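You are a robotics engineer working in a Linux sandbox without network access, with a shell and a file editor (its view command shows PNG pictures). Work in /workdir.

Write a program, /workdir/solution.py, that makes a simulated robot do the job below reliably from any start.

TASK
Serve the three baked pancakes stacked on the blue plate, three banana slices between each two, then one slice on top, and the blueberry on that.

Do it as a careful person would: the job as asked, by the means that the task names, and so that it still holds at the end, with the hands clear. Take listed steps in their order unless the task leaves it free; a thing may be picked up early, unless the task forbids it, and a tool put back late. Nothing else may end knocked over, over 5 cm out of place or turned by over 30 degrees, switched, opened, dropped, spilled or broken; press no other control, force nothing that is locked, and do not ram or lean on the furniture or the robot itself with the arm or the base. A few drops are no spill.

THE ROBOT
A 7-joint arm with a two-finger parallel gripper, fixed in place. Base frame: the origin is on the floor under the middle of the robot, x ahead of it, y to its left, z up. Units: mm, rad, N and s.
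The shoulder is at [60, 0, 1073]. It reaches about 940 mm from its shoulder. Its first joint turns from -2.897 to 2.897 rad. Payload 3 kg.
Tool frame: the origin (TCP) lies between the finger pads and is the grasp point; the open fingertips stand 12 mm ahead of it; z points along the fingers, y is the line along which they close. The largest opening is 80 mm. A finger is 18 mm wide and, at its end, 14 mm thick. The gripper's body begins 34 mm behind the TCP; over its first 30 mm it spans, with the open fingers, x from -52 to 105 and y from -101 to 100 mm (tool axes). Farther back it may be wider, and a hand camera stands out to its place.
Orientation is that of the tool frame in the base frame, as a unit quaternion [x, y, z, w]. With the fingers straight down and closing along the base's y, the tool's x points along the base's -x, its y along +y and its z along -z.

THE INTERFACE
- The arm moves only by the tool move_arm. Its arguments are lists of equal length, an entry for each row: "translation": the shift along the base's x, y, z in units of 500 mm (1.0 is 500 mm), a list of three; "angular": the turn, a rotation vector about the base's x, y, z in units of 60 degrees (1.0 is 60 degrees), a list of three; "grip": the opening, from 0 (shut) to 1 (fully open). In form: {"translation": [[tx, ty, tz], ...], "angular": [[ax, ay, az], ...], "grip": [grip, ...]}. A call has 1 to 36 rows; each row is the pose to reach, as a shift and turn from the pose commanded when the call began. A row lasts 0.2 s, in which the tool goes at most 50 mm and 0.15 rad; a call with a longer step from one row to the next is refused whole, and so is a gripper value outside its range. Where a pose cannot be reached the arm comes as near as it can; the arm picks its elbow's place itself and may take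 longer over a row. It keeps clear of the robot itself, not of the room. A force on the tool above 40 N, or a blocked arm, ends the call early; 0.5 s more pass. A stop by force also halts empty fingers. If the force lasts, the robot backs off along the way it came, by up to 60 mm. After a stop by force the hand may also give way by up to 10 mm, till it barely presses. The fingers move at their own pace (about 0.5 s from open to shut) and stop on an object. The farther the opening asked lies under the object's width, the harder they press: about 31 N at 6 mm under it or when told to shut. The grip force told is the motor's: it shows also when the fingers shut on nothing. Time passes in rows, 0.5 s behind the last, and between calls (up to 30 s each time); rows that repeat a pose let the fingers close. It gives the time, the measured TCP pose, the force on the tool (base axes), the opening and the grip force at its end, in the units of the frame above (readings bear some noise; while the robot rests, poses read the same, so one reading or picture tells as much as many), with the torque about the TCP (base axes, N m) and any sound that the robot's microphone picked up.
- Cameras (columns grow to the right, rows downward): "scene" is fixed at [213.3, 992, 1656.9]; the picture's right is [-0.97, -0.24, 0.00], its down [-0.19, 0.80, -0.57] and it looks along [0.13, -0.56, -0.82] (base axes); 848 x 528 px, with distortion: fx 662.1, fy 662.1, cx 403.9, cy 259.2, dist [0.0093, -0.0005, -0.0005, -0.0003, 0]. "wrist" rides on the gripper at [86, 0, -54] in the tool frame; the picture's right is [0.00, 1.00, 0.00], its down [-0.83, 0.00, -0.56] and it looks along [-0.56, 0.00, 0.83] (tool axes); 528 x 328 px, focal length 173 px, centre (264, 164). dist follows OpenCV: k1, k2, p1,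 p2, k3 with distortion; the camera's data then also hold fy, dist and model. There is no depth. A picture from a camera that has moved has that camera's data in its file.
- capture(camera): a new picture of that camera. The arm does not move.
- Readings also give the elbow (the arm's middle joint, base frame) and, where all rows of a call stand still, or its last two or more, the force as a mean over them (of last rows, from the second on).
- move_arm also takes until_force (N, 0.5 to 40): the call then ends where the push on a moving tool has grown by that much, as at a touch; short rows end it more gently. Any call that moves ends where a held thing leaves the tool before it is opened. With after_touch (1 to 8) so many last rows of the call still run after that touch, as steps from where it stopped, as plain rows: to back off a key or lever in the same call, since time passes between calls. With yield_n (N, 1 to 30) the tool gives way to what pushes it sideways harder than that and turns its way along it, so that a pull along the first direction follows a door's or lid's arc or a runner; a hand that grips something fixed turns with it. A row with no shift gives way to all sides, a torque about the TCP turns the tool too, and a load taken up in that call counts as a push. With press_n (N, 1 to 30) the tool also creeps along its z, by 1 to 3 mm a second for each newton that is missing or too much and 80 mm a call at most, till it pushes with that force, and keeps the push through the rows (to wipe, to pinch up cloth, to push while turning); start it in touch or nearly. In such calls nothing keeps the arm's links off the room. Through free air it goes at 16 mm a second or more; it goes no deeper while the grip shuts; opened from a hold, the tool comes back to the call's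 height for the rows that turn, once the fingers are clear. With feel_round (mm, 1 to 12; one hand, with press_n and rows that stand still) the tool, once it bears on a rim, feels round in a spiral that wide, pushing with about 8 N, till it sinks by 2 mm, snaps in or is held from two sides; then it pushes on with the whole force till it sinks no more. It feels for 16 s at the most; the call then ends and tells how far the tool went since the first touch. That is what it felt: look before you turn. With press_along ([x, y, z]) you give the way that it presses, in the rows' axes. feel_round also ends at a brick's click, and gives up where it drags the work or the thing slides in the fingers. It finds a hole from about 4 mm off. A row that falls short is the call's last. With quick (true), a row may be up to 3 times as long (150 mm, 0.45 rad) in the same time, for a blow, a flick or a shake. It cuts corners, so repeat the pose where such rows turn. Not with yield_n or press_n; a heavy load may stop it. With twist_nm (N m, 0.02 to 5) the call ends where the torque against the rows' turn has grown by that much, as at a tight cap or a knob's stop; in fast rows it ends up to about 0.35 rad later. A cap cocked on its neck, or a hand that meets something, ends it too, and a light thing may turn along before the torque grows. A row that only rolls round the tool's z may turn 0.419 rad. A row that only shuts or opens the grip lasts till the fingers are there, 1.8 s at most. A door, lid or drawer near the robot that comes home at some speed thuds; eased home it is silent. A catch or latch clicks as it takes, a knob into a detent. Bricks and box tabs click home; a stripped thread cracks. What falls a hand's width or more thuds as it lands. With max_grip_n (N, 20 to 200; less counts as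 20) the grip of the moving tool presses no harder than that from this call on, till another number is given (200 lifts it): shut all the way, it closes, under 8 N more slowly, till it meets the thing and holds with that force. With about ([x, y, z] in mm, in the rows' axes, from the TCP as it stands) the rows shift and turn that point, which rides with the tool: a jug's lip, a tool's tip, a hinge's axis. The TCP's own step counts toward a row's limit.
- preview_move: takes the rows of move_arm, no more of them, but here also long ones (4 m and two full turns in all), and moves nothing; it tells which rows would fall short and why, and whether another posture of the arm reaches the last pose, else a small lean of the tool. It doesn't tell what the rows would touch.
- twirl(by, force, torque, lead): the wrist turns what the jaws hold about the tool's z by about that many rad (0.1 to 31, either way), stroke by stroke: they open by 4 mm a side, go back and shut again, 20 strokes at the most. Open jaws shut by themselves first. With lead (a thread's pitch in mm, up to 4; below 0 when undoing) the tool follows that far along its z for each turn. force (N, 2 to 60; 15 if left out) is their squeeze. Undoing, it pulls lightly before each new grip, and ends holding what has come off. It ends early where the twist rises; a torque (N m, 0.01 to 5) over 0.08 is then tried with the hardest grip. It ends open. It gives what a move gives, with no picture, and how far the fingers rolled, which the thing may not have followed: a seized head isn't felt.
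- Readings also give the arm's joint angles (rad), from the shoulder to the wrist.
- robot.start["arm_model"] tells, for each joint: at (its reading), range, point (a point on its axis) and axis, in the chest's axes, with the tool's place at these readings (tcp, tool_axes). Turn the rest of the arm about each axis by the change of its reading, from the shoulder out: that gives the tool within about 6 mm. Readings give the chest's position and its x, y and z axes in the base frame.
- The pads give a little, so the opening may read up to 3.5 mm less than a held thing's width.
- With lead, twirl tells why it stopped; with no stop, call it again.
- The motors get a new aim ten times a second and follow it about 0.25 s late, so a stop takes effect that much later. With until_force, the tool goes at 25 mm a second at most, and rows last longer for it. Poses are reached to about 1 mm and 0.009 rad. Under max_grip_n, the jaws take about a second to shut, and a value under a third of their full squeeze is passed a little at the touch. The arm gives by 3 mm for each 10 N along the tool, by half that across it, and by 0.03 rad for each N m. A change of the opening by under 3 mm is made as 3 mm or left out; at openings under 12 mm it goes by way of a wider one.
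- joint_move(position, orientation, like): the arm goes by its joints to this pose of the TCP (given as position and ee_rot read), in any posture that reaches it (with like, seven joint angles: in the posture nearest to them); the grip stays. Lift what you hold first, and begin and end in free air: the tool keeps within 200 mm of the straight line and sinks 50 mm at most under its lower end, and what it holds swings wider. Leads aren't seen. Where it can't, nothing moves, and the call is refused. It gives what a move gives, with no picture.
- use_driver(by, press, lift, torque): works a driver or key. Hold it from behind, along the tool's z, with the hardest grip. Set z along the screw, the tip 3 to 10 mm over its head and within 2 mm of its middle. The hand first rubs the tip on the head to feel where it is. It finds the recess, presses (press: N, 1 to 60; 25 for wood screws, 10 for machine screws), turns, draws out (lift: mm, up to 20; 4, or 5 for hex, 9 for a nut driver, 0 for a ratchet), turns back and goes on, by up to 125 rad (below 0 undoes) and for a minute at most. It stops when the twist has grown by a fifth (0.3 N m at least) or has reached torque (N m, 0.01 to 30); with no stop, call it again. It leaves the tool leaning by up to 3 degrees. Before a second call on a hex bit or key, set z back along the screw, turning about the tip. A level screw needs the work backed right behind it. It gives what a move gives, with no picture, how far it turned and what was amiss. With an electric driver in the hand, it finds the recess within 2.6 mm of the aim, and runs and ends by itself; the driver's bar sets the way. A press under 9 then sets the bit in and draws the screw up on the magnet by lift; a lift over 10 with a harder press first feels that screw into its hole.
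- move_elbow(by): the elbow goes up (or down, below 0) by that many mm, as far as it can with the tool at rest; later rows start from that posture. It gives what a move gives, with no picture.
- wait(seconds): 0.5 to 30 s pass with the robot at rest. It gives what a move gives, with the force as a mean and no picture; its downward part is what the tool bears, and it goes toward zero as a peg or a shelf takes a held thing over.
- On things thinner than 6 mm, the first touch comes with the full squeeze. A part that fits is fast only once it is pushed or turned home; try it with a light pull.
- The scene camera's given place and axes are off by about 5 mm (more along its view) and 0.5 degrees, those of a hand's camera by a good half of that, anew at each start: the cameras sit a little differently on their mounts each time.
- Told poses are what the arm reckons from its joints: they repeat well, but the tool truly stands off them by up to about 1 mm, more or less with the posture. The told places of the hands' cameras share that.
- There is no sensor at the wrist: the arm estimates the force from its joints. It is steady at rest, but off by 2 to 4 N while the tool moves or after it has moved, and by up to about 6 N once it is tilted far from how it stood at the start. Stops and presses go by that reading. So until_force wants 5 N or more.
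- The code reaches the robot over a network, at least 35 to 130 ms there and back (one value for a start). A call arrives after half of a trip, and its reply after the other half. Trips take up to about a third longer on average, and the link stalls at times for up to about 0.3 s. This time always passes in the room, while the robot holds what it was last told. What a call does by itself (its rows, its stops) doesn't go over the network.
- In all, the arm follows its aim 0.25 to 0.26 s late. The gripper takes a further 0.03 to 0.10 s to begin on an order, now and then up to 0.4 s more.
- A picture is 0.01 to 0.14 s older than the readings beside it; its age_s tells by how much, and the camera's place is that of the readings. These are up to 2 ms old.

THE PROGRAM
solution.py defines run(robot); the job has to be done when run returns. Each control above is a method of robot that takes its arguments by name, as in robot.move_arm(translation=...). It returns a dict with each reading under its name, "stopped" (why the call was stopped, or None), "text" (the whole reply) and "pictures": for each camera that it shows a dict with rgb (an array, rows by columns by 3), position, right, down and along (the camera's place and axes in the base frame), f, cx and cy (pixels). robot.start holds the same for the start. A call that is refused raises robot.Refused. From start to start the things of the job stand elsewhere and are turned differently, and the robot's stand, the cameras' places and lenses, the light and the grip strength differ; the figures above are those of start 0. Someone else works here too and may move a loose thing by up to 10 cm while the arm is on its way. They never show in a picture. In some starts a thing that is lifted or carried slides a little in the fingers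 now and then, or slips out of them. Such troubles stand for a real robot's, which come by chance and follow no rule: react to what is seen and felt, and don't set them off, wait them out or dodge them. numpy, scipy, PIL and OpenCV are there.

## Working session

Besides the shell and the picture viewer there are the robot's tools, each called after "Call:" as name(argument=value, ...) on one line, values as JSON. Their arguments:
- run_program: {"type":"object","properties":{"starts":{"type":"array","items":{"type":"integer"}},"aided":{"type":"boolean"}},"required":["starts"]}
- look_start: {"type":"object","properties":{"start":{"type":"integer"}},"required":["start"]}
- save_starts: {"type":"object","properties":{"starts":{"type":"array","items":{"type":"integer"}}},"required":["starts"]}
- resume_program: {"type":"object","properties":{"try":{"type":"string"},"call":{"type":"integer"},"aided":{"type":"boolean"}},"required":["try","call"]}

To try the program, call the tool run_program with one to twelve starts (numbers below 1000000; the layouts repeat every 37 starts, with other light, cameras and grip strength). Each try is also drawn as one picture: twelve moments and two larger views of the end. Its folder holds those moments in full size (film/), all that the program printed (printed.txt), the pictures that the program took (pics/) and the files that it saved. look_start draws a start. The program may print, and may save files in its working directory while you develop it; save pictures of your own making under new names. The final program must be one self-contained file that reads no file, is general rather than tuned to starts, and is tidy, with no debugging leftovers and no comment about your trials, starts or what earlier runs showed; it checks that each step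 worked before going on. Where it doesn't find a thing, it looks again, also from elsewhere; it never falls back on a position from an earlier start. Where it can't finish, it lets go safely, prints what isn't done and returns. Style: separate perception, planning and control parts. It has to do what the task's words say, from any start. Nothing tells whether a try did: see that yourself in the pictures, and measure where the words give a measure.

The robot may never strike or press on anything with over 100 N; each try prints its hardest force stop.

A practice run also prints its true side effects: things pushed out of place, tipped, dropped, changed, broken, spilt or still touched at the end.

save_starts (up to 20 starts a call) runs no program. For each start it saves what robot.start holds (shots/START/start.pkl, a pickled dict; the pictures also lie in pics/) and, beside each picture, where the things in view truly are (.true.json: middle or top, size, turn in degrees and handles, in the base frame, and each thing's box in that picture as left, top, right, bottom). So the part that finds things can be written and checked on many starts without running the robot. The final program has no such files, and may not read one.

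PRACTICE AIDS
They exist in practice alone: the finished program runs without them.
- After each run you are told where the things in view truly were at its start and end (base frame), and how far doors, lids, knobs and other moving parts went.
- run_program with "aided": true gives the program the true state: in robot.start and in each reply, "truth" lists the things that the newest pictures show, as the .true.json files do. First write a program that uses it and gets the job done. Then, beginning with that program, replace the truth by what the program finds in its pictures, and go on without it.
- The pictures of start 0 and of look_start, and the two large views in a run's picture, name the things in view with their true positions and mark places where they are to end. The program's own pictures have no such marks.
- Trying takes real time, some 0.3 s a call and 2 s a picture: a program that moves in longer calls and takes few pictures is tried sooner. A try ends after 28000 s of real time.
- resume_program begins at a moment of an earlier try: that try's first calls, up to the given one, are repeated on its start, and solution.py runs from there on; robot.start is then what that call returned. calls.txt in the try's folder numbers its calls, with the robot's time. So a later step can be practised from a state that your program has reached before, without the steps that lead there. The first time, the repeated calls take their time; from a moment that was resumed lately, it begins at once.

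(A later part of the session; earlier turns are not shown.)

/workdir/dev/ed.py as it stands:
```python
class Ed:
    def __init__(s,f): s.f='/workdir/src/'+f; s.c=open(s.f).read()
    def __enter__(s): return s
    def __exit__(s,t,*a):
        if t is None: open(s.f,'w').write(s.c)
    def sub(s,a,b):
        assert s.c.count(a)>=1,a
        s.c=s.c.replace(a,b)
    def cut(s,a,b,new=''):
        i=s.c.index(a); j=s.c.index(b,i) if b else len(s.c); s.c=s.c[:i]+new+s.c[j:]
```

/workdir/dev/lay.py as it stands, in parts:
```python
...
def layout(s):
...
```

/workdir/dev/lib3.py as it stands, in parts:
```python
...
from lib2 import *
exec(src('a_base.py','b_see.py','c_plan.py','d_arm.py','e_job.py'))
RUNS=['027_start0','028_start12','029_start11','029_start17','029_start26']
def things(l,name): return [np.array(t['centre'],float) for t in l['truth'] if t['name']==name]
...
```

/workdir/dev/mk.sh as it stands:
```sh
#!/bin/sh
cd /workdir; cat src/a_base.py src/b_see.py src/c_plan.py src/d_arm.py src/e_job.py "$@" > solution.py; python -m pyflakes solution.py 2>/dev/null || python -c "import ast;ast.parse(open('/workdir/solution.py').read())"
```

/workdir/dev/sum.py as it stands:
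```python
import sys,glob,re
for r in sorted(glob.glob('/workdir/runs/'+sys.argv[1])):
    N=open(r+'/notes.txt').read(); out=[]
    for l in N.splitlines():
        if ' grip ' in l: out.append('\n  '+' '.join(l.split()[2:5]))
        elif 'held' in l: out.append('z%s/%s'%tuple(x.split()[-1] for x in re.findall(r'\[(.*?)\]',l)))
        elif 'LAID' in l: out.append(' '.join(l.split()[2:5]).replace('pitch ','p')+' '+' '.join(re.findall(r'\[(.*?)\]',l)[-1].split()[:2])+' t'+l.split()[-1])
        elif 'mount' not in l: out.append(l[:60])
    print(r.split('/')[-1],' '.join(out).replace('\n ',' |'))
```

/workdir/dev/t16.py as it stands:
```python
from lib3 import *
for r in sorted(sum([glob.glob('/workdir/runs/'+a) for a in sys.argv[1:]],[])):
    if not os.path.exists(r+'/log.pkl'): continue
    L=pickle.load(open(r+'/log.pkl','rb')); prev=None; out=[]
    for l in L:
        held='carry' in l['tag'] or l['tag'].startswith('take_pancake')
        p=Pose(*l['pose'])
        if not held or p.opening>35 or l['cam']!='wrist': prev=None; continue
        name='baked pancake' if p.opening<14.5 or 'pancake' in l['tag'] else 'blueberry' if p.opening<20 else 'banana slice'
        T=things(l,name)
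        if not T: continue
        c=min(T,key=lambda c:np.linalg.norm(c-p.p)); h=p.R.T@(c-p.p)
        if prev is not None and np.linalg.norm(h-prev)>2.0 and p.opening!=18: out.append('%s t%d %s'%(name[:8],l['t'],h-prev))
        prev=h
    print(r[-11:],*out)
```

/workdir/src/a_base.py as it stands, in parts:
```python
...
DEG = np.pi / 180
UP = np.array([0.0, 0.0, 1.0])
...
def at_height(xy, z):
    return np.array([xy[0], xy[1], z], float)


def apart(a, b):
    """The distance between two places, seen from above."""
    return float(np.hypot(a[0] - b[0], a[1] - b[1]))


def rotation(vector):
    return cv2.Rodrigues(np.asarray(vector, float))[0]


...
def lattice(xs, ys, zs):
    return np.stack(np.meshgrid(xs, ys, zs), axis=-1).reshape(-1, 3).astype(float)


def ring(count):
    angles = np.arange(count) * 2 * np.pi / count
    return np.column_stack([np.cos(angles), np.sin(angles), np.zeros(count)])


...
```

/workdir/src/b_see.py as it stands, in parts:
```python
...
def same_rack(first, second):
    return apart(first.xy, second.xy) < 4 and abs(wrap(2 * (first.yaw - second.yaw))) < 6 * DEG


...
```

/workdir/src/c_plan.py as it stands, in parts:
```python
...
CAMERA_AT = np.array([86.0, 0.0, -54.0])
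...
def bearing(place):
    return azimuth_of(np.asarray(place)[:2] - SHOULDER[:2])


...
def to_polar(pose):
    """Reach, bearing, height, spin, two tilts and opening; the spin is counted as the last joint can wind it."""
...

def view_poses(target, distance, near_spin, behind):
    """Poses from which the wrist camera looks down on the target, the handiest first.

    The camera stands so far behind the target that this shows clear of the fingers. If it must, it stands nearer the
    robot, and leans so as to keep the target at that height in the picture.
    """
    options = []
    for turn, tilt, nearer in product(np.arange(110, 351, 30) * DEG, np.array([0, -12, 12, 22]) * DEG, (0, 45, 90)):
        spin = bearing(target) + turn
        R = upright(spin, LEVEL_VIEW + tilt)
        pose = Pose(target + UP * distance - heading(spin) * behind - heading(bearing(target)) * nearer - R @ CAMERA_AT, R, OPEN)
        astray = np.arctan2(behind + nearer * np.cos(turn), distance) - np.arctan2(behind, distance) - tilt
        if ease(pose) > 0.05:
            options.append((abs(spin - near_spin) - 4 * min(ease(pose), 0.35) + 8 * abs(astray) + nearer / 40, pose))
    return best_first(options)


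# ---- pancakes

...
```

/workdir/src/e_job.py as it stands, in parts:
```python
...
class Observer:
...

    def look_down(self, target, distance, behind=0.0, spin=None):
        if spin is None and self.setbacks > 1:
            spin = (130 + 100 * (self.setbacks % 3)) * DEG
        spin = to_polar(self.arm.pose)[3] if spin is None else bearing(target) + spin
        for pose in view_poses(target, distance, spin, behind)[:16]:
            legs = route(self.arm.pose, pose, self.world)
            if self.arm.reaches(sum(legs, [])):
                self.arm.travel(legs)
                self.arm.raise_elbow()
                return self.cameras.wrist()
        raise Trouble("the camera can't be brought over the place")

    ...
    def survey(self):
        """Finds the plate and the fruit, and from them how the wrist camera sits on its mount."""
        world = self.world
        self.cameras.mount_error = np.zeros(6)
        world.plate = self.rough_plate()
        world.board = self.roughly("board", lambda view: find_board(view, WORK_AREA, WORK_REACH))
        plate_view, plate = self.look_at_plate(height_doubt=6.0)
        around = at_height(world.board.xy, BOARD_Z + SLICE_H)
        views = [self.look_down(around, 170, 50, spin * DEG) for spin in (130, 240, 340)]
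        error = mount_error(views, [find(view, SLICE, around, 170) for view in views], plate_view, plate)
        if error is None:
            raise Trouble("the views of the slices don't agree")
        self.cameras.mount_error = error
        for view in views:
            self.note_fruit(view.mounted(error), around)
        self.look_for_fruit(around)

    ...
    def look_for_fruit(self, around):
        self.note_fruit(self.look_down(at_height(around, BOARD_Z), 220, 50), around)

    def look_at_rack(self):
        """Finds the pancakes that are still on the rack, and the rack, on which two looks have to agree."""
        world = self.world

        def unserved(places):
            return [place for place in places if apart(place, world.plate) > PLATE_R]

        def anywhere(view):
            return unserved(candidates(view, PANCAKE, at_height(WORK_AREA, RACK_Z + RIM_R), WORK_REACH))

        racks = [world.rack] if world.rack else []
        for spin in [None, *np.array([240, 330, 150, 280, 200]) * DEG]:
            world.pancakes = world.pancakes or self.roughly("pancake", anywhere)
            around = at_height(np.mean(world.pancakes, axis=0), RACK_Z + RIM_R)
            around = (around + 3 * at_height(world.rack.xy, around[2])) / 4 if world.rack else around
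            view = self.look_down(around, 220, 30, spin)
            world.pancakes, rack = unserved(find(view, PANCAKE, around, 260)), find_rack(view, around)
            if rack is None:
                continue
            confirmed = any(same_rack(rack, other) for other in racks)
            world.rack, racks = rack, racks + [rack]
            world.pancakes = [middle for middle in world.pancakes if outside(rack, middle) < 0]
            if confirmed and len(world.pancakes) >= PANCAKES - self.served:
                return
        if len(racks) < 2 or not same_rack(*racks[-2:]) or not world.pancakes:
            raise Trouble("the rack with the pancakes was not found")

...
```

```bash
cd /workdir && python - <<'E'
import sys; sys.path.insert(0,'dev')
from ed import Ed
with Ed('e_job.py') as e:
    e.sub("racks = [world.rack] if world.rack else []","racks, confirmed = [world.rack] if world.rack else [], False")
    e.sub("if len(racks) < 2 or not same_rack(*racks[-2:]) or not world.pancakes:","if not confirmed or not world.pancakes:")
E
cd dev; cat > t18.py <<'E'
from lay import *
np.set_printoptions(precision=0,suppress=True,linewidth=250)
A=np.column_stack([[0,1,0],[-.829,0,-.5592],[-.5592,0,.829]])
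def px(pose,P):
    L=(P-(pose.p+pose.R@CAMERA_AT))@(pose.R@A); return L[:,:2]/L[:,2:]*173+[264,164]
def lean(p): return np.arccos(-p.R[2,2])/DEG
for s in range(27):
    w=layout(s)
    if w is None: continue
    out=[]
    corners=lattice([-85,85],[-105,105],[815])@rotation(UP*w.rack.yaw).T+at_height(w.rack.xy,0)
    ar=at_height((np.mean(w.pancakes,0)[:2]+3*w.rack.xy)/4,821)
    fruit=np.vstack([t+ring(8)*16 for t in w.slices])
    for name,t,d,b,P,spins in (('B',at_height(w.board.xy,772),220,50,fruit,(130,240,340)),('C',at_height(w.board.xy,787),170,50,fruit,(130,240,340)),('R',ar,220,30,corners,(150,240,330)),('P',at_height(w.plate,766),165,0,w.plate+ring(24)*110,(240,330))):
        o=[]
        for sp in spins:
            p=view_poses(t,d,bearing(t)+sp*DEG,b)[0]; q=px(p,P)
            o.append('%3.0f/%2.0f:%3.0f-%3.0f'%((to_polar(p)[3]-bearing(t))/DEG,lean(p),q[:,1].min(),q[:,1].max()))
        out.append(name+' '+' '.join(o))
    print('%2d'%s,*out,sep='|')
E
python t18.py
```

```text
 0|B 290/30: 37-201 290/30: 37-201 320/30: 26-201|C 290/30: 12-211 290/30: 12-211 320/30: -2-211|R 290/30: 17-228 290/30: 17-228 320/30: 23-216|P 260/30: 19-272 290/30: 19-272
 1|B 110/30: 39-196 260/30:  7-158 290/30: 15-175|C 110/30: 14-205 260/30:-25-159 290/30:-15-180|R 320/30: 15-227 320/30: 15-227 320/30: 15-227|P 230/30: 21-271 290/30: 21-271
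 2|B 110/30: 28-178 230/30:  7-157 290/30: 35-185|C 110/30:  1-183 230/30:-25-158 290/30: 10-192|R 260/30: 33-220 260/30: 33-220 320/30: 29-210|P 230/30: 20-271 290/30: 20-271
 3|B 110/30: 35-180 260/30: 10-170 290/30: 33-179|C 110/30:  9-186 260/30:-22-174 290/30:  7-184|R 140/30: 41-224 230/30: 50-208 290/30: 19-221|P 230/30: 19-272 290/30: 19-272
 4|B 110/30: 19-177 260/30: 22-176 290/30: 37-193|C 110/30:-10-182 260/30: -7-181 290/30: 12-201|R 290/30: 15-228 290/30: 15-228 320/30: 29-210|P 260/30: 19-272 290/30: 19-272
 5|B 110/30: 12-174 260/30: 33-177 290/30: 40-199|C 110/30:-19-178 260/30:  7-183 290/30: 16-208|R 110/30: 21-231 260/30: 44-212 320/30: 22-218|P 230/30: 20-271 290/30: 20-271
 6|B 140/30:  7-183 230/30:  5-161 290/30: 37-190|C 140/30:-25-189 230/30:-27-163 290/30: 12-198|R 110/30: 21-232 260/30: 37-217 320/30: 26-213|P 230/30: 20-271 290/30: 20-271
 7|B 110/30: 31-188 290/30: 39-195 320/30: 28-203|C 110/30:  4-195 290/30: 14-204 290/30: 14-204|R 290/30: 18-228 290/30: 18-228 320/30: 21-219|P 230/30: 19-272 290/30: 19-272
 8|B 290/30: 39-195 290/30: 39-195 320/30: 27-202|C 290/30: 14-204 290/30: 14-204 320/30: -0-213|R 260/30: 34-219 260/30: 34-219 320/30: 29-210|P 260/30: 19-272 290/30: 19-272
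 9|B 110/30: 10-177 260/30: 35-180 290/30: 36-201|C 110/30:-22-183 260/30: 10-186 290/30: 11-211|R 320/30: 29-209 320/30: 29-209 320/30: 29-209|P 260/30: 20-271 290/30: 20-271
10|B 110/30:  7-182 260/30: 36-189 290/30: 31-203|C 110/30:-25-188 260/30: 11-197 290/30:  5-213|R 320/30: 27-212 320/30: 27-212 320/30: 27-212|P 290/30: 20-271 320/30: 20-271
11|B 110/30: 42-200 260/30:  8-157 290/30: 10-172|C 110/30: 18-210 260/30:-24-159 290/30:-21-176|R 290/30: 27-223 290/30: 27-223 320/30: 15-226|P 230/30: 20-271 290/30: 20-271
12|B 110/30: 21-177 260/30: 19-175 290/30: 36-191|C 110/30: -7-183 260/30:-10-180 290/30: 11-198|R 260/30: 55-207 260/30: 55-207 320/30: 15-228|P 260/30: 20-271 290/30: 20-271
13|B 110/30: 49-196 290/30: 29-179 320/30: 41-198|C 110/30: 27-205 290/30:  3-184 290/30:  3-184|R 290/30: 18-228 290/30: 18-228 320/30: 20-219|P 260/30: 19-272 290/30: 19-272
14|B 110/30: 21-195 290/30: 30-203 320/30: 27-194|C 110/30: -8-204 290/30:  4-214 290/30:  4-214|R 290/30: 15-228 290/30: 15-228 320/30: 30-209|P 260/30: 20-271 290/30: 20-271
15|B 140/30:  8-178 230/30:  8-155 290/30: 36-182|C 140/30:-24-183 230/30:-24-156 290/30: 10-189|R 290/30: 16-228 290/30: 16-228 320/30: 26-213|P 230/30: 19-272 290/30: 19-272
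16|B 140/30: 15-175 230/30: 13-165 290/30: 27-178|C 140/30:-15-180 230/30:-17-168 290/30: -0-183|R 290/30: 16-225 290/30: 16-225 320/30: 33-205|P 230/30: 20-271 290/30: 20-271
17|B 290/30: 30-179 290/30: 30-179 320/30: 41-197|C 290/30:  3-184 290/30:  3-184 320/30: 17-206|R 290/30: 34-219 290/30: 34-219 320/30: 15-228|P 260/30: 20-271 290/30: 20-271
18|B 110/30: 35-185 260/30:  8-167 290/30: 27-178|C 110/30: 10-192 260/30:-24-170 290/30:  0-184|R 290/30: 15-228 290/30: 15-228 320/30: 28-211|P 260/30: 19-272 290/30: 19-272
19|B 110/30: 27-178 260/30: 16-174 290/30: 35-186|C 110/30: -1-183 260/30:-14-179 290/30: 10-193|R 290/30: 33-206 290/30: 33-206 320/30: 12-221|P 230/30: 20-271 290/30: 20-271
20|B 110/30: 35-179 260/30: 11-170 290/30: 35-179|C 110/30:  9-184 260/30:-20-174 290/30:  9-184|R 290/30: 16-225 290/30: 16-225 320/30: 35-204|P 230/30: 20-271 290/30: 20-271
21|B 140/30: 18-176 230/30: 16-168 290/30: 22-177|C 140/30:-11-181 230/30:-14-172 290/30: -6-182|R 140/30: 48-216 230/30: 62-200 290/30: 15-226|P 230/30: 20-271 290/30: 20-271
22|B 140/30: 10-176 230/30:  9-158 290/30: 35-179|C 140/30:-21-181 230/30:-22-159 290/30:  9-184|R 110/30: 48-237 290/30: 24-216 320/30: 19-216|P 260/30: 20-272 290/30: 20-272
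23|B 110/30: 15-175 260/30: 25-178 290/30: 39-196|C 110/30:-15-179 260/30: -2-184 290/30: 15-205|R 110/30: 27-230 260/30: 21-227 320/30: 28-209|P 230/30: 19-272 290/30: 19-272
24|B 110/30: 17-176 260/30: 24-176 290/30: 38-194|C 110/30:-12-181 260/30: -4-181 290/30: 13-203|R 320/30: 29-210 320/30: 29-210 320/30: 29-210|P 290/30: 20-271 320/30: 20-271
25|B 110/30: 26-178 260/30: 15-174 290/30: 35-186|C 110/30: -1-183 260/30:-15-179 290/30: 10-193|R 290/30: 20-227 290/30: 20-227 320/30: 18-222|P 260/30: 20-271 290/30: 20-271
26|B 110/30: 12-174 230/30:  9-170 290/30: 39-198|C 110/30:-19-179 230/30:-23-174 290/30: 15-208|R 290/30: 27-224 290/30: 27-224 320/30: 16-226|P 290/30: 20-271 320/30: 20-271
```

```bash
cd /workdir && python - <<'E'
import sys; sys.path.insert(0,'dev')
from ed import Ed
with Ed('c_plan.py') as e:
    e.sub("def view_poses(target, distance, near_spin, behind):","def view_poses(target, distance, behind, near_spin, spin_weight):")
    e.sub("options.append((abs(spin - near_spin) - 4","options.append((spin_weight * abs(spin - near_spin) - 4")
with Ed('e_job.py') as e:
    e.sub('''        spin = to_polar(self.arm.pose)[3] if spin is None else bearing(target) + spin
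        for pose in view_poses(target, distance, spin, behind)[:16]:''','''        wish = (to_polar(self.arm.pose)[3], 1.0) if spin is None else (bearing(target) + spin, 3.0)
        for pose in view_poses(target, distance, behind, *wish)[:24]:''')
    e.sub('''    def look_down(self, target, distance, behind=0.0, spin=None):
''','''    def look_down(self, target, distance, behind=0.0, spin=None):
        """A view from the hand, with its camera at about this turn from straight outward, or else as is handy."""
''')
    e.sub('self.look_down(around, 170, 50, spin * DEG)','self.look_down(around, 170, 35, spin * DEG)')
    e.sub('BOARD_Z), 220, 50), around)','BOARD_Z), 220, 35), around)')
E
cd dev; python - <<'E'
s=open('t18.py').read()
s=s.replace("(('B',at_height(w.board.xy,772),220,50,fruit,(130,240,340)),('C',at_height(w.board.xy,787),170,50,fruit,(130,240,340)),('R',ar,220,30,corners,(150,240,330)),('P',at_height(w.plate,766),165,0,w.plate+ring(24)*110,(240,330)))",
"(('C',at_height(w.board.xy,787),170,35,fruit,(130,240,340)),('O',at_height(w.board.xy,787),170,50,fruit,(130,240,340)),('R',ar,220,30,corners,(150,240,330)))")
s=s.replace("p=view_poses(t,d,bearing(t)+sp*DEG,b)[0]","p=(old(t,d,bearing(t)+sp*DEG,b) if name=='O' else view_poses(t,d,b,bearing(t)+sp*DEG,3))[0]")
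o=open('src_046/c_plan.py').read(); o=o[o.index('def view_poses'):o.index('# ---- pancakes')].replace('view_poses','old')
open('t18.py','w').write(s.replace('def lean(',o+'def lean('))
E
python t18.py
```

```text
 0|C 110/18:-66-174 260/30: 36-207 320/30: 16-226|O 110/18:-94-160 290/30: 12-211 320/18:-90-174|R 110/30: 34-243 260/30: 41-215 320/30: 23-216
 1|C 110/30: 31-220 260/30: -8-174 320/30: 27-207|O 110/18:-64-168 260/30:-25-159 290/30:-15-180|R 320/30: 15-227 320/30: 15-227 320/30: 15-227
 2|C 140/30: -7-200 230/30: -7-173 320/30: 25-227|O 110/30:  1-183 230/30:-25-158 290/30: 10-192|R 140/18: 52-225 260/30: 33-220 320/30: 29-210
 3|C 110/30: 27-201 260/30: -4-189 320/30: 33-223|O 110/30:  9-186 260/30:-22-174 290/30:  7-184|R 140/30: 41-224 230/30: 50-208 320/30: 26-211
 4|C 110/30:  7-197 230/30: -8-180 320/30: 21-229|O 110/30:-10-182 260/30: -7-181 290/30: 12-201|R 110/18:-16-212 290/30: 15-228 320/30: 29-210
 5|C 110/30: -1-193 260/30: 24-198 320/30: 17-227|O 110/18:-119-142 260/30:  7-183 290/30: 16-208|R 110/30: 21-231 260/30: 44-212 320/30: 22-218
 6|C 140/30: -8-204 230/30: -9-178 320/30: 21-228|O 140/30:-25-189 230/30:-27-163 290/30: 12-198|R 110/30: 21-232 260/30: 37-217 320/30: 26-213
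 7|C 110/30: 21-210 260/30: 15-197 320/30: 18-228|O 110/30:  4-195 260/18:-91-146 290/30: 14-204|R 110/18:-16-211 290/30: 18-228 320/30: 21-219
 8|C 110/18:-28-186 290/30: 31-219 320/30: 17-227|O 290/30: 14-204 290/30: 14-204 320/18:-88-175|R 140/18: 52-226 260/30: 34-219 320/30: 29-210
 9|C 110/30: -4-197 260/30: 27-201 320/30: 15-225|O 110/30:-22-183 260/30: 10-186 290/30: 11-211|R 320/30: 29-209 320/30: 29-209 320/30: 29-209
10|C 110/30: -7-202 260/30: 28-211 320/30: 16-220|O 110/18:-130-151 260/30: 11-197 290/30:  5-213|R 320/30: 27-212 320/30: 27-212 320/30: 27-212
11|C 110/30: 35-225 260/30: -6-174 320/30: 27-199|O 110/30: 18-210 260/30:-24-159 290/30:-21-176|R 110/18: -9-204 290/30: 27-223 320/30: 15-226
12|C 110/30: 10-197 260/30:  8-195 320/30: 21-228|O 110/18:-100-146 260/30:-10-180 290/30: 11-198|R 140/18: 27-234 260/30: 55-207 320/30: 15-228
13|C 110/30: 44-220 260/30: -5-186 320/30: 34-222|O 110/30: 27-205 260/18:-125-135 290/30:  3-184|R 110/18:-16-210 290/30: 18-228 320/30: 20-219
14|C 110/30: 10-219 260/30: 30-214 320/30: 17-217|O 110/30: -8-204 260/18:-66-163 290/30:  4-214|R 110/18:-15-212 290/30: 15-228 320/30: 30-209
15|C 140/30: -6-198 230/30: -6-171 320/30: 28-227|O 140/30:-24-183 230/30:-24-156 290/30: 10-189|R 290/30: 16-228 290/30: 16-228 320/30: 26-213
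16|C 140/30:  2-195 230/30:  0-183 320/30: 31-220|O 140/30:-15-180 230/30:-17-168 290/30: -0-183|R 110/18:-10-212 290/30: 16-225 320/30: 33-205
17|C 110/18:  4-195 260/30:  4-195 320/30: 34-221|O 290/30:  3-184 290/30:  3-184 320/18:-60-169|R 110/30: 44-227 260/30: 60-215 320/30: 15-228
18|C 110/30: 27-207 260/30: -6-185 320/30: 33-220|O 110/30: 10-192 260/30:-24-170 290/30:  0-184|R 290/30: 15-228 290/30: 15-228 320/30: 28-211
19|C 110/30: 17-198 230/30: -7-174 320/30: 24-227|O 110/30: -1-183 260/30:-14-179 290/30: 10-193|R 110/18: 19-199 290/30: 33-206 320/30: 12-221
20|C 110/30: 26-199 230/30: -6-175 320/30: 30-225|O 110/30:  9-184 260/30:-20-174 290/30:  9-184|R 290/30: 16-225 290/30: 16-225 320/30: 35-204
21|C 140/30:  6-195 230/30:  3-187 320/30: 30-216|O 140/30:-11-181 230/30:-14-172 290/30: -6-182|R 140/30: 48-216 230/30: 62-200 320/30: 34-205
22|C 140/30: -3-196 230/30: -5-175 320/30: 30-224|O 140/30:-21-181 230/30:-22-159 290/30:  9-184|R 110/30: 48-237 260/30: 16-228 320/30: 19-216
23|C 110/30:  3-194 230/30: -7-184 320/30: 18-227|O 110/30:-15-179 260/30: -2-184 290/30: 15-205|R 110/30: 27-230 260/30: 21-227 320/30: 28-209
24|C 110/30:  5-196 260/30: 13-196 320/30: 19-229|O 110/30:-12-181 260/30: -4-181 290/30: 13-203|R 320/30: 29-210 320/30: 29-210 320/30: 29-210
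25|C 110/30: 16-198 260/30:  3-194 320/30: 24-227|O 110/18:-89-147 260/30:-15-179 290/30: 10-193|R 110/18:-33-199 260/30: 58-212 320/30: 18-222
26|C 140/30: -5-208 230/30: -5-189 320/30: 16-226|O 110/30:-19-179 230/30:-23-174 290/30: 15-208|R 110/18: -9-204 290/30: 27-224 320/30: 16-226
```

```bash
cd /workdir && sh dev/mk.sh dev/spy.py; python -c "print([37*k+l for k,l in zip(range(301,313),[24,25,26,0,8,10,1,9,19,14])])"
```

```text
[11161, 11199, 11237, 11248, 11293, 11332, 11360, 11405, 11452, 11484]
```

Call:
run_program(starts=[7715,7639,11161,11199,11237,11248,11293,11332,11360,11405,11452,11484], aided=true)

```text
start 7715: the program ran to its end; ended at 366 s after 275 calls; force stops 0; side effects: none; picture: runs/048_start7715/film.png
truly, at the start (base frame, mm): baked pancake middle [10.0, 824.0, 821.0], turned -69.0 degrees; baked pancake middle [48.0, 723.0, 821.0], turned 1.0 degrees; baked pancake middle [167.0, 760.0, 821.0], turned 71.0 degrees; banana slice middle [436.0, 410.0, 779.0], turned -36.0 degrees; banana slice middle [489.0, 371.0, 779.0], turned -5.0 degrees; banana slice middle [542.0, 332.0, 779.0], turned 26.0 degrees; banana slice middle [477.0, 466.0, 779.0], turned 57.0 degrees; banana slice middle [530.0, 427.0, 779.0], turned 88.0 degrees; banana slice middle [584.0, 388.0, 779.0], turned 119.0 degrees; banana slice middle [597.0, 463.0, 779.0], turned 150.0 degrees; blueberry middle [542.0, 503.0, 778.0], turned -36.0 degrees; blue plate middle [323.0, 598.0, 770.0], turned -57.0 degrees
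truly, at the end (base frame, mm): baked pancake middle [321.0, 597.0, 799.0], turned -111.0 degrees; baked pancake middle [320.0, 597.0, 826.0], turned -34.0 degrees; baked pancake middle [321.0, 598.0, 772.0], turned 100.0 degrees; banana slice middle [313.0, 629.0, 786.0], turned 134.0 degrees; banana slice middle [320.0, 596.0, 840.0], turned 147.0 degrees; banana slice middle [314.0, 629.0, 813.0], turned 177.0 degrees; blueberry middle [320.0, 597.0, 854.0], turned -16.0 degrees; blue plate middle [323.0, 598.0, 770.0], turned -57.0 degrees; pancake rack middle [98.0, 800.0, 787.0], turned -69.0 degrees; fruit board middle [530.0, 427.0, 766.0], turned -36.0 degrees
Done: three pancakes, three slices between each two, and a slice and the berry on top.

start 7639: the program ran to its end; ended at 367 s after 279 calls; force stops 0; side effects: none; picture: runs/048_start7639/film.png
truly, at the start (base frame, mm): baked pancake middle [200.0, 670.0, 821.0], turned -18.0 degrees; baked pancake middle [302.0, 636.0, 821.0], turned 52.0 degrees; baked pancake middle [349.0, 751.0, 821.0], turned 122.0 degrees; banana slice middle [656.0, 311.0, 779.0], turned -41.0 degrees; banana slice middle [706.0, 268.0, 779.0], turned -10.0 degrees; banana slice middle [756.0, 225.0, 779.0], turned 21.0 degrees; banana slice middle [701.0, 364.0, 779.0], turned 52.0 degrees; banana slice middle [751.0, 321.0, 779.0], turned 83.0 degrees; banana slice middle [801.0, 278.0, 779.0], turned 114.0 degrees; banana slice middle [821.0, 351.0, 779.0], turned 145.0 degrees; blueberry middle [769.0, 395.0, 778.0], turned -41.0 degrees; blue plate middle [529.0, 538.0, 770.0], turned -42.0 degrees; pancake rack middle [274.0, 723.0, 787.0], turned -18.0 degrees
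truly, at the end (base frame, mm): baked pancake middle [478.0, 598.0, 826.0], turned -82.0 degrees; baked pancake middle [478.0, 599.0, 799.0], turned 73.0 degrees; baked pancake middle [479.0, 599.0, 772.0], turned 118.0 degrees; banana slice middle [511.0, 591.0, 813.0], turned 19.0 degrees; banana slice middle [480.0, 599.0, 840.0], turned 58.0 degrees; banana slice middle [509.0, 610.0, 786.0], turned 109.0 degrees; blueberry middle [479.0, 599.0, 854.0], turned -15.0 degrees; blue plate middle [480.0, 600.0, 770.0], turned -42.0 degrees; pancake rack middle [274.0, 723.0, 787.0], turned -18.0 degrees; fruit board middle [751.0, 321.0, 766.0], turned -41.0 degrees
Done: three pancakes, three slices between each two, and a slice and the berry on top.

start 11161: the program ran to its end; ended at 370 s after 287 calls; force stops 0; side effects: none; picture: runs/048_start11161/film.png
truly, at the start (base frame, mm): baked pancake middle [147.0, 827.0, 821.0], turned -45.0 degrees; baked pancake middle [224.0, 751.0, 821.0], turned 25.0 degrees; baked pancake middle [317.0, 834.0, 821.0], turned 95.0 degrees; banana slice middle [504.0, 397.0, 779.0], turned -53.0 degrees; banana slice middle [544.0, 344.0, 779.0], turned -22.0 degrees; banana slice middle [584.0, 292.0, 779.0], turned 9.0 degrees; banana slice middle [560.0, 439.0, 779.0], turned 40.0 degrees; banana slice middle [600.0, 387.0, 779.0], turned 71.0 degrees; banana slice middle [640.0, 334.0, 779.0], turned 102.0 degrees; banana slice middle [674.0, 402.0, 779.0], turned 133.0 degrees; blueberry middle [632.0, 456.0, 778.0], turned -53.0 degrees; blue plate middle [422.0, 687.0, 770.0], turned -36.0 degrees; fruit board middle [600.0, 387.0, 766.0], turned -53.0 degrees
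truly, at the end (base frame, mm): baked pancake middle [422.0, 683.0, 826.0], turned -96.0 degrees; baked pancake middle [422.0, 683.0, 799.0], turned 3.0 degrees; baked pancake middle [421.0, 684.0, 772.0], turned 114.0 degrees; banana slice middle [453.0, 677.0, 813.0], turned 93.0 degrees; banana slice middle [423.0, 682.0, 840.0], turned 43.0 degrees; banana slice middle [455.0, 691.0, 786.0], turned 74.0 degrees; blueberry middle [424.0, 681.0, 854.0], turned -31.0 degrees; blue plate middle [422.0, 687.0, 770.0], turned -36.0 degrees; pancake rack middle [238.0, 842.0, 787.0], turned -45.0 degrees; fruit board middle [600.0, 387.0, 766.0], turned -53.0 degrees
Done: three pancakes, three slices between each two, and a slice and the berry on top.

start 11199: the program ran to its end; ended at 379 s after 281 calls; force stops 0; side effects: none; picture: runs/048_start11199/film.png
truly, at the start (base frame, mm): baked pancake middle [235.0, 687.0, 821.0], turned -38.0 degrees; baked pancake middle [320.0, 620.0, 821.0], turned 32.0 degrees; baked pancake middle [403.0, 712.0, 821.0], turned 102.0 degrees; banana slice middle [567.0, 338.0, 779.0], turned -49.0 degrees; banana slice middle [610.0, 288.0, 779.0], turned -18.0 degrees; banana slice middle [653.0, 238.0, 779.0], turned 13.0 degrees; banana slice middle [620.0, 383.0, 779.0], turned 44.0 degrees; banana slice middle [663.0, 333.0, 779.0], turned 75.0 degrees; banana slice middle [706.0, 283.0, 779.0], turned 106.0 degrees; banana slice middle [736.0, 353.0, 779.0], turned 137.0 degrees; blueberry middle [692.0, 404.0, 778.0], turned -49.0 degrees; blue plate middle [487.0, 539.0, 770.0], turned -39.0 degrees
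truly, at the end (base frame, mm): baked pancake middle [484.0, 537.0, 826.0], turned -102.0 degrees; baked pancake middle [484.0, 538.0, 799.0], turned 19.0 degrees; baked pancake middle [485.0, 538.0, 772.0], turned 101.0 degrees; banana slice middle [514.0, 523.0, 813.0], turned 3.0 degrees; banana slice middle [485.0, 537.0, 840.0], turned 37.0 degrees; banana slice middle [517.0, 546.0, 786.0], turned 60.0 degrees; banana slice middle [487.0, 570.0, 813.0], turned 162.0 degrees; blueberry middle [486.0, 538.0, 854.0], turned -30.0 degrees; blue plate middle [487.0, 539.0, 770.0], turned -39.0 degrees; pancake rack middle [323.0, 711.0, 787.0], turned -38.0 degrees; fruit board middle [663.0, 333.0, 766.0], turned -49.0 degrees
Done: three pancakes, three slices between each two, and a slice and the berry on top.

start 11237: the program ran to its end; ended at 357 s after 276 calls; force stops 0; side effects: none; picture: runs/048_start11237/film.png
truly, at the start (base frame, mm): baked pancake middle [80.0, 754.0, 821.0], turned -16.0 degrees; baked pancake middle [184.0, 724.0, 821.0], turned 54.0 degrees; baked pancake middle [226.0, 841.0, 821.0], turned 124.0 degrees; banana slice middle [430.0, 425.0, 779.0], turned -57.0 degrees; banana slice middle [466.0, 369.0, 779.0], turned -26.0 degrees; banana slice middle [501.0, 314.0, 779.0], turned 5.0 degrees; banana slice middle [489.0, 463.0, 779.0], turned 36.0 degrees; banana slice middle [524.0, 407.0, 779.0], turned 67.0 degrees; banana slice middle [560.0, 352.0, 779.0], turned 98.0 degrees; banana slice middle [600.0, 417.0, 779.0], turned 129.0 degrees; blueberry middle [563.0, 474.0, 778.0], turned -57.0 degrees; blue plate middle [426.0, 675.0, 770.0], turned -47.0 degrees
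truly, at the end (base frame, mm): baked pancake middle [426.0, 670.0, 826.0], turned -72.0 degrees; baked pancake middle [426.0, 672.0, 799.0], turned -6.0 degrees; baked pancake middle [426.0, 672.0, 772.0], turned 124.0 degrees; banana slice middle [422.0, 703.0, 786.0], turned 47.0 degrees; banana slice middle [425.0, 669.0, 840.0], turned 136.0 degrees; banana slice middle [416.0, 702.0, 813.0], turned 154.0 degrees; blueberry middle [425.0, 669.0, 854.0], turned -39.0 degrees; blue plate middle [426.0, 675.0, 770.0], turned -47.0 degrees; pancake rack middle [152.0, 810.0, 787.0], turned -16.0 degrees; fruit board middle [524.0, 407.0, 766.0], turned -57.0 degrees
Done: three pancakes, three slices between each two, and a slice and the berry on top.

start 11248: the program ran to its end; ended at 354 s after 275 calls; force stops 0; side effects: none; picture: runs/048_start11248/film.png
truly, at the start (base frame, mm): baked pancake middle [189.0, 703.0, 821.0], turned -43.0 degrees; baked pancake middle [268.0, 629.0, 821.0], turned 27.0 degrees; baked pancake middle [358.0, 715.0, 821.0], turned 97.0 degrees; banana slice middle [630.0, 414.0, 779.0], turned -71.0 degrees; banana slice middle [652.0, 351.0, 779.0], turned -40.0 degrees; banana slice middle [673.0, 289.0, 779.0], turned -9.0 degrees; banana slice middle [697.0, 436.0, 779.0], turned 22.0 degrees; banana slice middle [718.0, 374.0, 779.0], turned 53.0 degrees; banana slice middle [739.0, 311.0, 779.0], turned 84.0 degrees; banana slice middle [793.0, 364.0, 779.0], turned 115.0 degrees; blueberry middle [771.0, 429.0, 778.0], turned -71.0 degrees; blue plate middle [491.0, 566.0, 770.0], turned -28.0 degrees
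truly, at the end (base frame, mm): baked pancake middle [492.0, 570.0, 826.0], turned -109.0 degrees; baked pancake middle [491.0, 569.0, 799.0], turned -33.0 degrees; baked pancake middle [490.0, 568.0, 772.0], turned 105.0 degrees; banana slice middle [492.0, 602.0, 813.0], turned 20.0 degrees; banana slice middle [491.0, 601.0, 786.0], turned 41.0 degrees; banana slice middle [492.0, 571.0, 840.0], turned 126.0 degrees; blueberry middle [491.0, 571.0, 854.0], turned -78.0 degrees; blue plate middle [491.0, 566.0, 770.0], turned -28.0 degrees; pancake rack middle [279.0, 720.0, 787.0], turned -43.0 degrees; fruit board middle [718.0, 374.0, 766.0], turned -71.0 degrees
Done: three pancakes, three slices between each two, and a slice and the berry on top.

start 11293: the program ran to its end; ended at 372 s after 275 calls; force stops 0; side effects: none; picture: runs/048_start11293/film.png
truly, at the start (base frame, mm): baked pancake middle [189.0, 687.0, 821.0], turned -50.0 degrees; baked pancake middle [258.0, 605.0, 821.0], turned 20.0 degrees; baked pancake middle [358.0, 679.0, 821.0], turned 90.0 degrees; banana slice middle [638.0, 440.0, 779.0], turned -60.0 degrees; banana slice middle [671.0, 383.0, 779.0], turned -29.0 degrees; banana slice middle [704.0, 326.0, 779.0], turned 2.0 degrees; banana slice middle [698.0, 476.0, 779.0], turned 33.0 degrees; banana slice middle [731.0, 419.0, 779.0], turned 64.0 degrees; banana slice middle [765.0, 362.0, 779.0], turned 95.0 degrees; banana slice middle [807.0, 425.0, 779.0], turned 126.0 degrees; blueberry middle [772.0, 483.0, 778.0], turned -60.0 degrees; blue plate middle [488.0, 566.0, 770.0], turned -50.0 degrees; pancake rack middle [280.0, 694.0, 787.0], turned -50.0 degrees
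truly, at the end (base frame, mm): baked pancake middle [486.0, 569.0, 826.0], turned -116.0 degrees; baked pancake middle [487.0, 568.0, 799.0], turned -16.0 degrees; baked pancake middle [490.0, 566.0, 772.0], turned 85.0 degrees; banana slice middle [488.0, 599.0, 813.0], turned 30.0 degrees; banana slice middle [480.0, 597.0, 786.0], turned 52.0 degrees; banana slice middle [486.0, 569.0, 840.0], turned 135.0 degrees; blueberry middle [485.0, 569.0, 854.0], turned -71.0 degrees; blue plate middle [488.0, 566.0, 770.0], turned -50.0 degrees; pancake rack middle [280.0, 694.0, 787.0], turned -50.0 degrees; fruit board middle [731.0, 419.0, 766.0], turned -60.0 degrees
Done: three pancakes, three slices between each two, and a slice and the berry on top.

start 11332: the program ran to its end; ended at 354 s after 277 calls; force stops 0; side effects: none; picture: runs/048_start11332/film.png
truly, at the start (base frame, mm): baked pancake middle [60.0, 829.0, 821.0], turned -38.0 degrees; baked pancake middle [146.0, 764.0, 821.0], turned 32.0 degrees; baked pancake middle [228.0, 857.0, 821.0], turned 102.0 degrees; banana slice middle [511.0, 493.0, 779.0], turned -72.0 degrees; banana slice middle [532.0, 430.0, 779.0], turned -41.0 degrees; banana slice middle [552.0, 367.0, 779.0], turned -10.0 degrees; banana slice middle [578.0, 515.0, 779.0], turned 21.0 degrees; banana slice middle [598.0, 452.0, 779.0], turned 52.0 degrees; banana slice middle [619.0, 389.0, 779.0], turned 83.0 degrees; banana slice middle [673.0, 442.0, 779.0], turned 114.0 degrees; blueberry middle [652.0, 506.0, 778.0], turned -72.0 degrees; blue plate middle [416.0, 710.0, 770.0], turned -24.0 degrees
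truly, at the end (base frame, mm): baked pancake middle [417.0, 700.0, 826.0], turned -94.0 degrees; baked pancake middle [419.0, 701.0, 799.0], turned -18.0 degrees; baked pancake middle [417.0, 704.0, 772.0], turned 110.0 degrees; banana slice middle [400.0, 677.0, 786.0], turned -20.0 degrees; banana slice middle [407.0, 734.0, 786.0], turned 56.0 degrees; banana slice middle [418.0, 700.0, 840.0], turned 111.0 degrees; banana slice middle [403.0, 674.0, 813.0], turned 141.0 degrees; blueberry middle [420.0, 701.0, 854.0], turned -49.0 degrees; blue plate middle [416.0, 710.0, 770.0], turned -24.0 degrees; pancake rack middle [148.0, 855.0, 787.0], turned -38.0 degrees; fruit board middle [598.0, 452.0, 766.0], turned -72.0 degrees
Done: three pancakes, three slices between each two, and a slice and the berry on top.

start 11360: the program ran to its end; ended at 378 s after 278 calls; force stops 0; side effects: none; picture: runs/048_start11360/film.png
truly, at the start (base frame, mm): baked pancake middle [332.0, 745.0, 821.0], turned -29.0 degrees; baked pancake middle [426.0, 692.0, 821.0], turned 41.0 degrees; baked pancake middle [494.0, 796.0, 821.0], turned 111.0 degrees; banana slice middle [619.0, 241.0, 779.0], turned -26.0 degrees; banana slice middle [678.0, 213.0, 779.0], turned 5.0 degrees; banana slice middle [737.0, 184.0, 779.0], turned 36.0 degrees; banana slice middle [649.0, 304.0, 779.0], turned 67.0 degrees; banana slice middle [709.0, 276.0, 779.0], turned 98.0 degrees; banana slice middle [768.0, 247.0, 779.0], turned 129.0 degrees; banana slice middle [768.0, 322.0, 779.0], turned 160.0 degrees; blueberry middle [707.0, 352.0, 778.0], turned -26.0 degrees; blue plate middle [515.0, 493.0, 770.0], turned -34.0 degrees; fruit board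 middle [709.0, 276.0, 766.0], turned -26.0 degrees
truly, at the end (base frame, mm): baked pancake middle [517.0, 491.0, 826.0], turned -95.0 degrees; baked pancake middle [516.0, 493.0, 799.0], turned -26.0 degrees; baked pancake middle [513.0, 496.0, 772.0], turned 142.0 degrees; banana slice middle [524.0, 527.0, 786.0], turned 0.0 degrees; banana slice middle [521.0, 525.0, 813.0], turned 35.0 degrees; banana slice middle [517.0, 492.0, 840.0], turned 68.0 degrees; blueberry middle [518.0, 493.0, 854.0], turned -8.0 degrees; blue plate middle [515.0, 493.0, 770.0], turned -34.0 degrees; pancake rack middle [415.0, 782.0, 787.0], turned -29.0 degrees; fruit board middle [709.0, 276.0, 766.0], turned -26.0 degrees
Done: three pancakes, three slices between each two, and a slice and the berry on top.

start 11405: the program ran to its end; ended at 384 s after 280 calls; force stops 0; side effects: none; picture: runs/048_start11405/film.png
truly, at the start (base frame, mm): baked pancake middle [218.0, 835.0, 821.0], turned -50.0 degrees; baked pancake middle [288.0, 752.0, 821.0], turned 20.0 degrees; baked pancake middle [388.0, 827.0, 821.0], turned 90.0 degrees; banana slice middle [500.0, 428.0, 779.0], turned -65.0 degrees; banana slice middle [528.0, 368.0, 779.0], turned -34.0 degrees; banana slice middle [555.0, 308.0, 779.0], turned -3.0 degrees; banana slice middle [564.0, 457.0, 779.0], turned 28.0 degrees; banana slice middle [591.0, 397.0, 779.0], turned 59.0 degrees; banana slice middle [619.0, 337.0, 779.0], turned 90.0 degrees; banana slice middle [667.0, 395.0, 779.0], turned 121.0 degrees; blueberry middle [639.0, 457.0, 778.0], turned -65.0 degrees; blue plate middle [406.0, 582.0, 770.0], turned -47.0 degrees; pancake rack middle [310.0,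 841.0, 787.0], turned -50.0 degrees
truly, at the end (base frame, mm): baked pancake middle [407.0, 582.0, 826.0], turned -108.0 degrees; baked pancake middle [407.0, 582.0, 799.0], turned -42.0 degrees; baked pancake middle [407.0, 582.0, 772.0], turned 157.0 degrees; banana slice middle [434.0, 565.0, 786.0], turned -53.0 degrees; banana slice middle [437.0, 571.0, 813.0], turned 79.0 degrees; banana slice middle [408.0, 582.0, 840.0], turned 117.0 degrees; blueberry middle [408.0, 581.0, 854.0], turned -45.0 degrees; blue plate middle [406.0, 582.0, 770.0], turned -47.0 degrees; pancake rack middle [310.0, 841.0, 787.0], turned -50.0 degrees; fruit board middle [591.0, 397.0, 766.0], turned -65.0 degrees
Done: three pancakes, three slices between each two, and a slice and the berry on top.

start 11452: the program ran to its end; ended at 365 s after 278 calls; force stops 0; side effects: none; picture: runs/048_start11452/film.png
truly, at the start (base frame, mm): baked pancake middle [10.0, 824.0, 821.0], turned -69.0 degrees; baked pancake middle [49.0, 723.0, 821.0], turned 1.0 degrees; baked pancake middle [167.0, 760.0, 821.0], turned 71.0 degrees; banana slice middle [436.0, 410.0, 779.0], turned -36.0 degrees; banana slice middle [489.0, 371.0, 779.0], turned -5.0 degrees; banana slice middle [542.0, 332.0, 779.0], turned 26.0 degrees; banana slice middle [477.0, 466.0, 779.0], turned 57.0 degrees; banana slice middle [530.0, 427.0, 779.0], turned 88.0 degrees; banana slice middle [584.0, 388.0, 779.0], turned 119.0 degrees; banana slice middle [597.0, 462.0, 779.0], turned 150.0 degrees; blueberry middle [542.0, 503.0, 778.0], turned -36.0 degrees; blue plate middle [323.0, 598.0, 770.0], turned -57.0 degrees; fruit board middle [530.0, 427.0, 766.0],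 turned -36.0 degrees
truly, at the end (base frame, mm): baked pancake middle [324.0, 593.0, 826.0], turned -113.0 degrees; baked pancake middle [325.0, 595.0, 799.0], turned -45.0 degrees; baked pancake middle [323.0, 597.0, 772.0], turned 105.0 degrees; banana slice middle [358.0, 586.0, 813.0], turned 138.0 degrees; banana slice middle [324.0, 592.0, 840.0], turned 146.0 degrees; banana slice middle [355.0, 582.0, 786.0], turned 72.0 degrees; blueberry middle [325.0, 592.0, 854.0], turned -17.0 degrees; blue plate middle [323.0, 598.0, 770.0], turned -57.0 degrees; pancake rack middle [99.0, 800.0, 787.0], turned -69.0 degrees; fruit board middle [530.0, 427.0, 766.0], turned -36.0 degrees
Done: three pancakes, three slices between each two, and a slice and the berry on top.

start 11484: the program ran to its end; ended at 372 s after 279 calls; force stops 0; side effects: none; picture: runs/048_start11484/film.png
truly, at the start (base frame, mm): baked pancake middle [57.0, 759.0, 821.0], turned -40.0 degrees; baked pancake middle [140.0, 690.0, 821.0], turned 30.0 degrees; baked pancake middle [225.0, 780.0, 821.0], turned 100.0 degrees; banana slice middle [571.0, 479.0, 779.0], turned -79.0 degrees; banana slice middle [583.0, 415.0, 779.0], turned -48.0 degrees; banana slice middle [596.0, 350.0, 779.0], turned -17.0 degrees; banana slice middle [639.0, 493.0, 779.0], turned 14.0 degrees; banana slice middle [652.0, 428.0, 779.0], turned 45.0 degrees; banana slice middle [665.0, 363.0, 779.0], turned 76.0 degrees; banana slice middle [725.0, 409.0, 779.0], turned 107.0 degrees; blueberry middle [712.0, 476.0, 778.0], turned -79.0 degrees; blue plate middle [384.0, 605.0, 770.0], turned -66.0 degrees; pancake rack middle [146.0, 781.0, 787.0], turned -40.0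 degrees
truly, at the end (base frame, mm): baked pancake middle [384.0, 604.0, 826.0], turned -108.0 degrees; baked pancake middle [383.0, 606.0, 799.0], turned -37.0 degrees; baked pancake middle [383.0, 606.0, 772.0], turned 97.0 degrees; banana slice middle [411.0, 591.0, 786.0], turned -63.0 degrees; banana slice middle [384.0, 638.0, 786.0], turned -23.0 degrees; banana slice middle [416.0, 595.0, 813.0], turned 69.0 degrees; banana slice middle [384.0, 605.0, 840.0], turned 138.0 degrees; blueberry middle [385.0, 604.0, 854.0], turned -68.0 degrees; blue plate middle [384.0, 605.0, 770.0], turned -66.0 degrees; pancake rack middle [146.0, 781.0, 787.0], turned -40.0 degrees; fruit board middle [652.0, 428.0, 766.0], turned -79.0 degrees
Done: three pancakes, three slices between each two, and a slice and the berry on top.
```

```bash
cd /workdir/dev; cp -r ../src src_048; python sum.py '048*'; python t16.py '048*'; grep -h mount ../runs/048*/notes.txt; cat > moved.py <<'E'
from lib3 import *
np.set_printoptions(precision=0,suppress=True,linewidth=250)
for r in sorted(sum([glob.glob('/workdir/runs/'+a) for a in sys.argv[1:]],[])):
    L=pickle.load(open(r+'/log.pkl','rb'))
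    for name in ('blue plate','pancake rack','fruit board'):
        P=[(l,things(l,name)[0]) for l in L if things(l,name)]
        for (a,p),(b,q) in zip(P,P[1:]):
            if apart(p,q)>2.5: print(r[-13:],name,a['t'],a['tag'][:30],a['pose'][0],b['t'],b['tag'][:30],b['pose'][0],p,q-p)
E
python moved.py '048*' '046*' '035*'
```

```text
048_start11161  | p39 D41 a34/6 z30.8/31.3 D70 p46 -0.1 1.5 t0  | p21 D-41 a34/0 z30.3/31.6 D-47 p37 0.4 0.1 t0  | p21 D-41 a34/0 z31.3/31.4 D-69 p33 -0.2 0.7 t0
048_start11199  | p41 D71 a34/0 z30.8/32.9 D80 p47 2. 1.5 t0  | p21 D-45 a36/9 z32./31.1 D-42 p36 -2. 0.8 t0  | p21 D-41 a34/9 z30.6/29.4 D-80 p33 -1.2 -1. t0
048_start11237  | p41 D51 a34/9 z32.6/32.3 D70 p46 -1.8 1.7 t0  | p21 D-40 a36/9 z33.4/32.5 D-80 p36 0.3 0.5 t0  | p21 D-40 a34/9 z31.3/31.5 D-70 p33 0.8 -1. t0
048_start11248  | p41 D61 a34/0 z29.5/30.6 D80 p47 1.9 0.5 t0  | p21 D-41 a34/9 z28.8/29.9 D-80 p36 0.4 0.3 t0  | p21 D-41 a34/6 z29.9/29.2 D-80 p33 0.5 0.3 t0
048_start11293  | p33 D76 a34/-6 z28.8/30.5 D80 p47 -1.3 -1.6 t0  | p21 D-46 a34/6 z30./30.7 D-60 p36 -3.6 1.3 t0  | p21 D-41 a34/0 z30.1/28.8 D-80 p33 -1.9 0.2 t0
048_start11332  | p41 D46 a34/0 z31./30.4 D70 p47 -4.4 1.9 t0  | p21 D-41 a34/0 z29.1/31.3 D-70 p37 3.1 -1.9 t0  | p21 D-41 a34/0 z29.9/30.1 D-69 p33 -1.4 -0.7 t0
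048_start11360  | p21 D26 a33/18 z29.1/30.1 D80 p45 4.3 -0.5 t0  | p21 D-40 a38/9 z32.7/32.8 D-91 p36 3.6 -0.6 t0  | p21 D-41 a36/9 z30.9/30.2 D-82 p33 1.5 -1.1 t0
048_start11405  | p41 D36 a34/6 z32.3/32.4 D110 p45 -1.4 -0.7 t0  | p21 D-40 a34/3 z29.3/30.7 D-90 p36 0.4 0.5 t0  | p21 D-40 a34/0 z30.5/29.7 D-79 p33 -0.5 0. t0
048_start11452  | p41 D41 a34/0 z28.5/30.6 D90 p47 0.9 0.3 t0  | p21 D-71 a34/0 z27.2/29.1 D-90 p37 1.9 -0.5 t0  | p21 D-66 a34/0 z30./30.9 D-79 p33 -1.2 -2. t0
048_start11484  | p41 D71 a34/0 z27.9/29.6 D80 p48 1.3 -1. t0  | p21 D-46 a34/6 z30.2/31.2 D-90 p36 1. 0.2 t0  | p21 D-41 a34/0 z31.1/30.8 D-81 p33 2. -1.1 t0
048_start7639  | p41 D71 a34/3 z30.9/31.7 D80 p47 -0.6 0.6 t0  | p21 D45 a36/-12 z30.5/32.2 D82 p36 0.4 -0.2 t0  | p25 D-31 a36/0 z34./34.1 D-71 p33 1.1 -0.3 t0
048_start7715  | p41 D46 a34/0 z33.5/34.8 D90 p45 1.9 0.4 t0  | p21 D-66 a34/-6 z31.8/31.2 D-79 p36 0.6 -1.1 t0  | p21 D-71 a34/0 z30.5/31. D-80 p33 -0.6 -0.2 t0
_start11161
_start11199 baked pa t314 [ 0.1 -1.7  1.2]
_start11237 baked pa t68 [-0.4  2.8  1.3] baked pa t180 [ 0.8 -2.3  0.9] baked pa t294 [ 0.3 -2.9  0.6]
_start11248 baked pa t65 [0.  2.1 0.9] baked pa t182 [-0.2 -1.9  1.1]
_start11293
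_start11332
_start11360 baked pa t70 [-1.4  1.6  1.5] baked pa t75 [-3.8 -0.5  4.8]
_start11405 baked pa t74 [0.2 2.2 1.2]
_start11452 baked pa t303 [ 0.3 -1.3  1.7]
_start11484 baked pa t193 [-0.1 -2.1  0.5]
8_start7639 baked pa t70 [-0.3  2.5  1.8] baked pa t304 [-0.4 -2.1  0.6]
8_start7715 baked pa t72 [-0.5 -0.1  2.9]
mount [ 0.2  0.5 -3.7] [ 0.3 -0.   0. ] slices 7 berry True err [ 0.3 -1.2]
mount [-0.6  2.8 10.4] [ 0.3 -0.  -0. ] slices 7 berry True err [ 0.6 -1.6]
mount [-0.6 -0.1 -5.4] [ 0.2 -0.  -0. ] slices 7 berry True err [-0.3 -0.4]
mount [2.  2.5 3.8] [0.2 0.1 0.2] slices 7 berry True err [0.4 0.5]
mount [-0.   2.6 -0.1] [ 0.2  0.1 -0.1] slices 7 berry True err [ 0.  -0.1]
mount [4.1 3.5 6.6] [ 0.6  0.2 -0.1] slices 7 berry True err [-0.5 -0.9]
mount [1.6 2.9 6. ] [0.2 0.2 0. ] slices 7 berry True err [ 0.3 -0.5]
mount [ 0.3 -0.6  7.2] [0.4 0.1 0. ] slices 7 berry True err [-0.3 -0.2]
mount [-3.1  0.8  2.5] [ 0.  -0.2 -0. ] slices 7 berry True err [ 0.8 -0.3]
mount [-2.4  0.3  0.7] [ 0.2  0.2 -0. ] slices 7 berry True err [-0.2 -0.1]
mount [-0.4  1.7  3.9] [ 0.2 -0.   0.1] slices 7 berry True err [-0.8 -0.7]
mount [ 1.3  1.  -2.9] [0.4 0.  0. ] slices 7 berry True err [ 0. -0.]
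s/035_start47 blue plate 0.0 wide_views/roughly/survey/_sur [  99.  512. 1015.] 4.8 look_down/look_at_plate/survey [453. 654. 853.] [416. 710. 770.] [-86.   6.   0.]
048_start7639 blue plate 0.0 wide_views/roughly/survey/_sur [ 216.  509. 1063.] 4.9 look_down/look_at_plate/survey [562. 520. 841.] [529. 538. 770.] [-49.  62.   0.]
```

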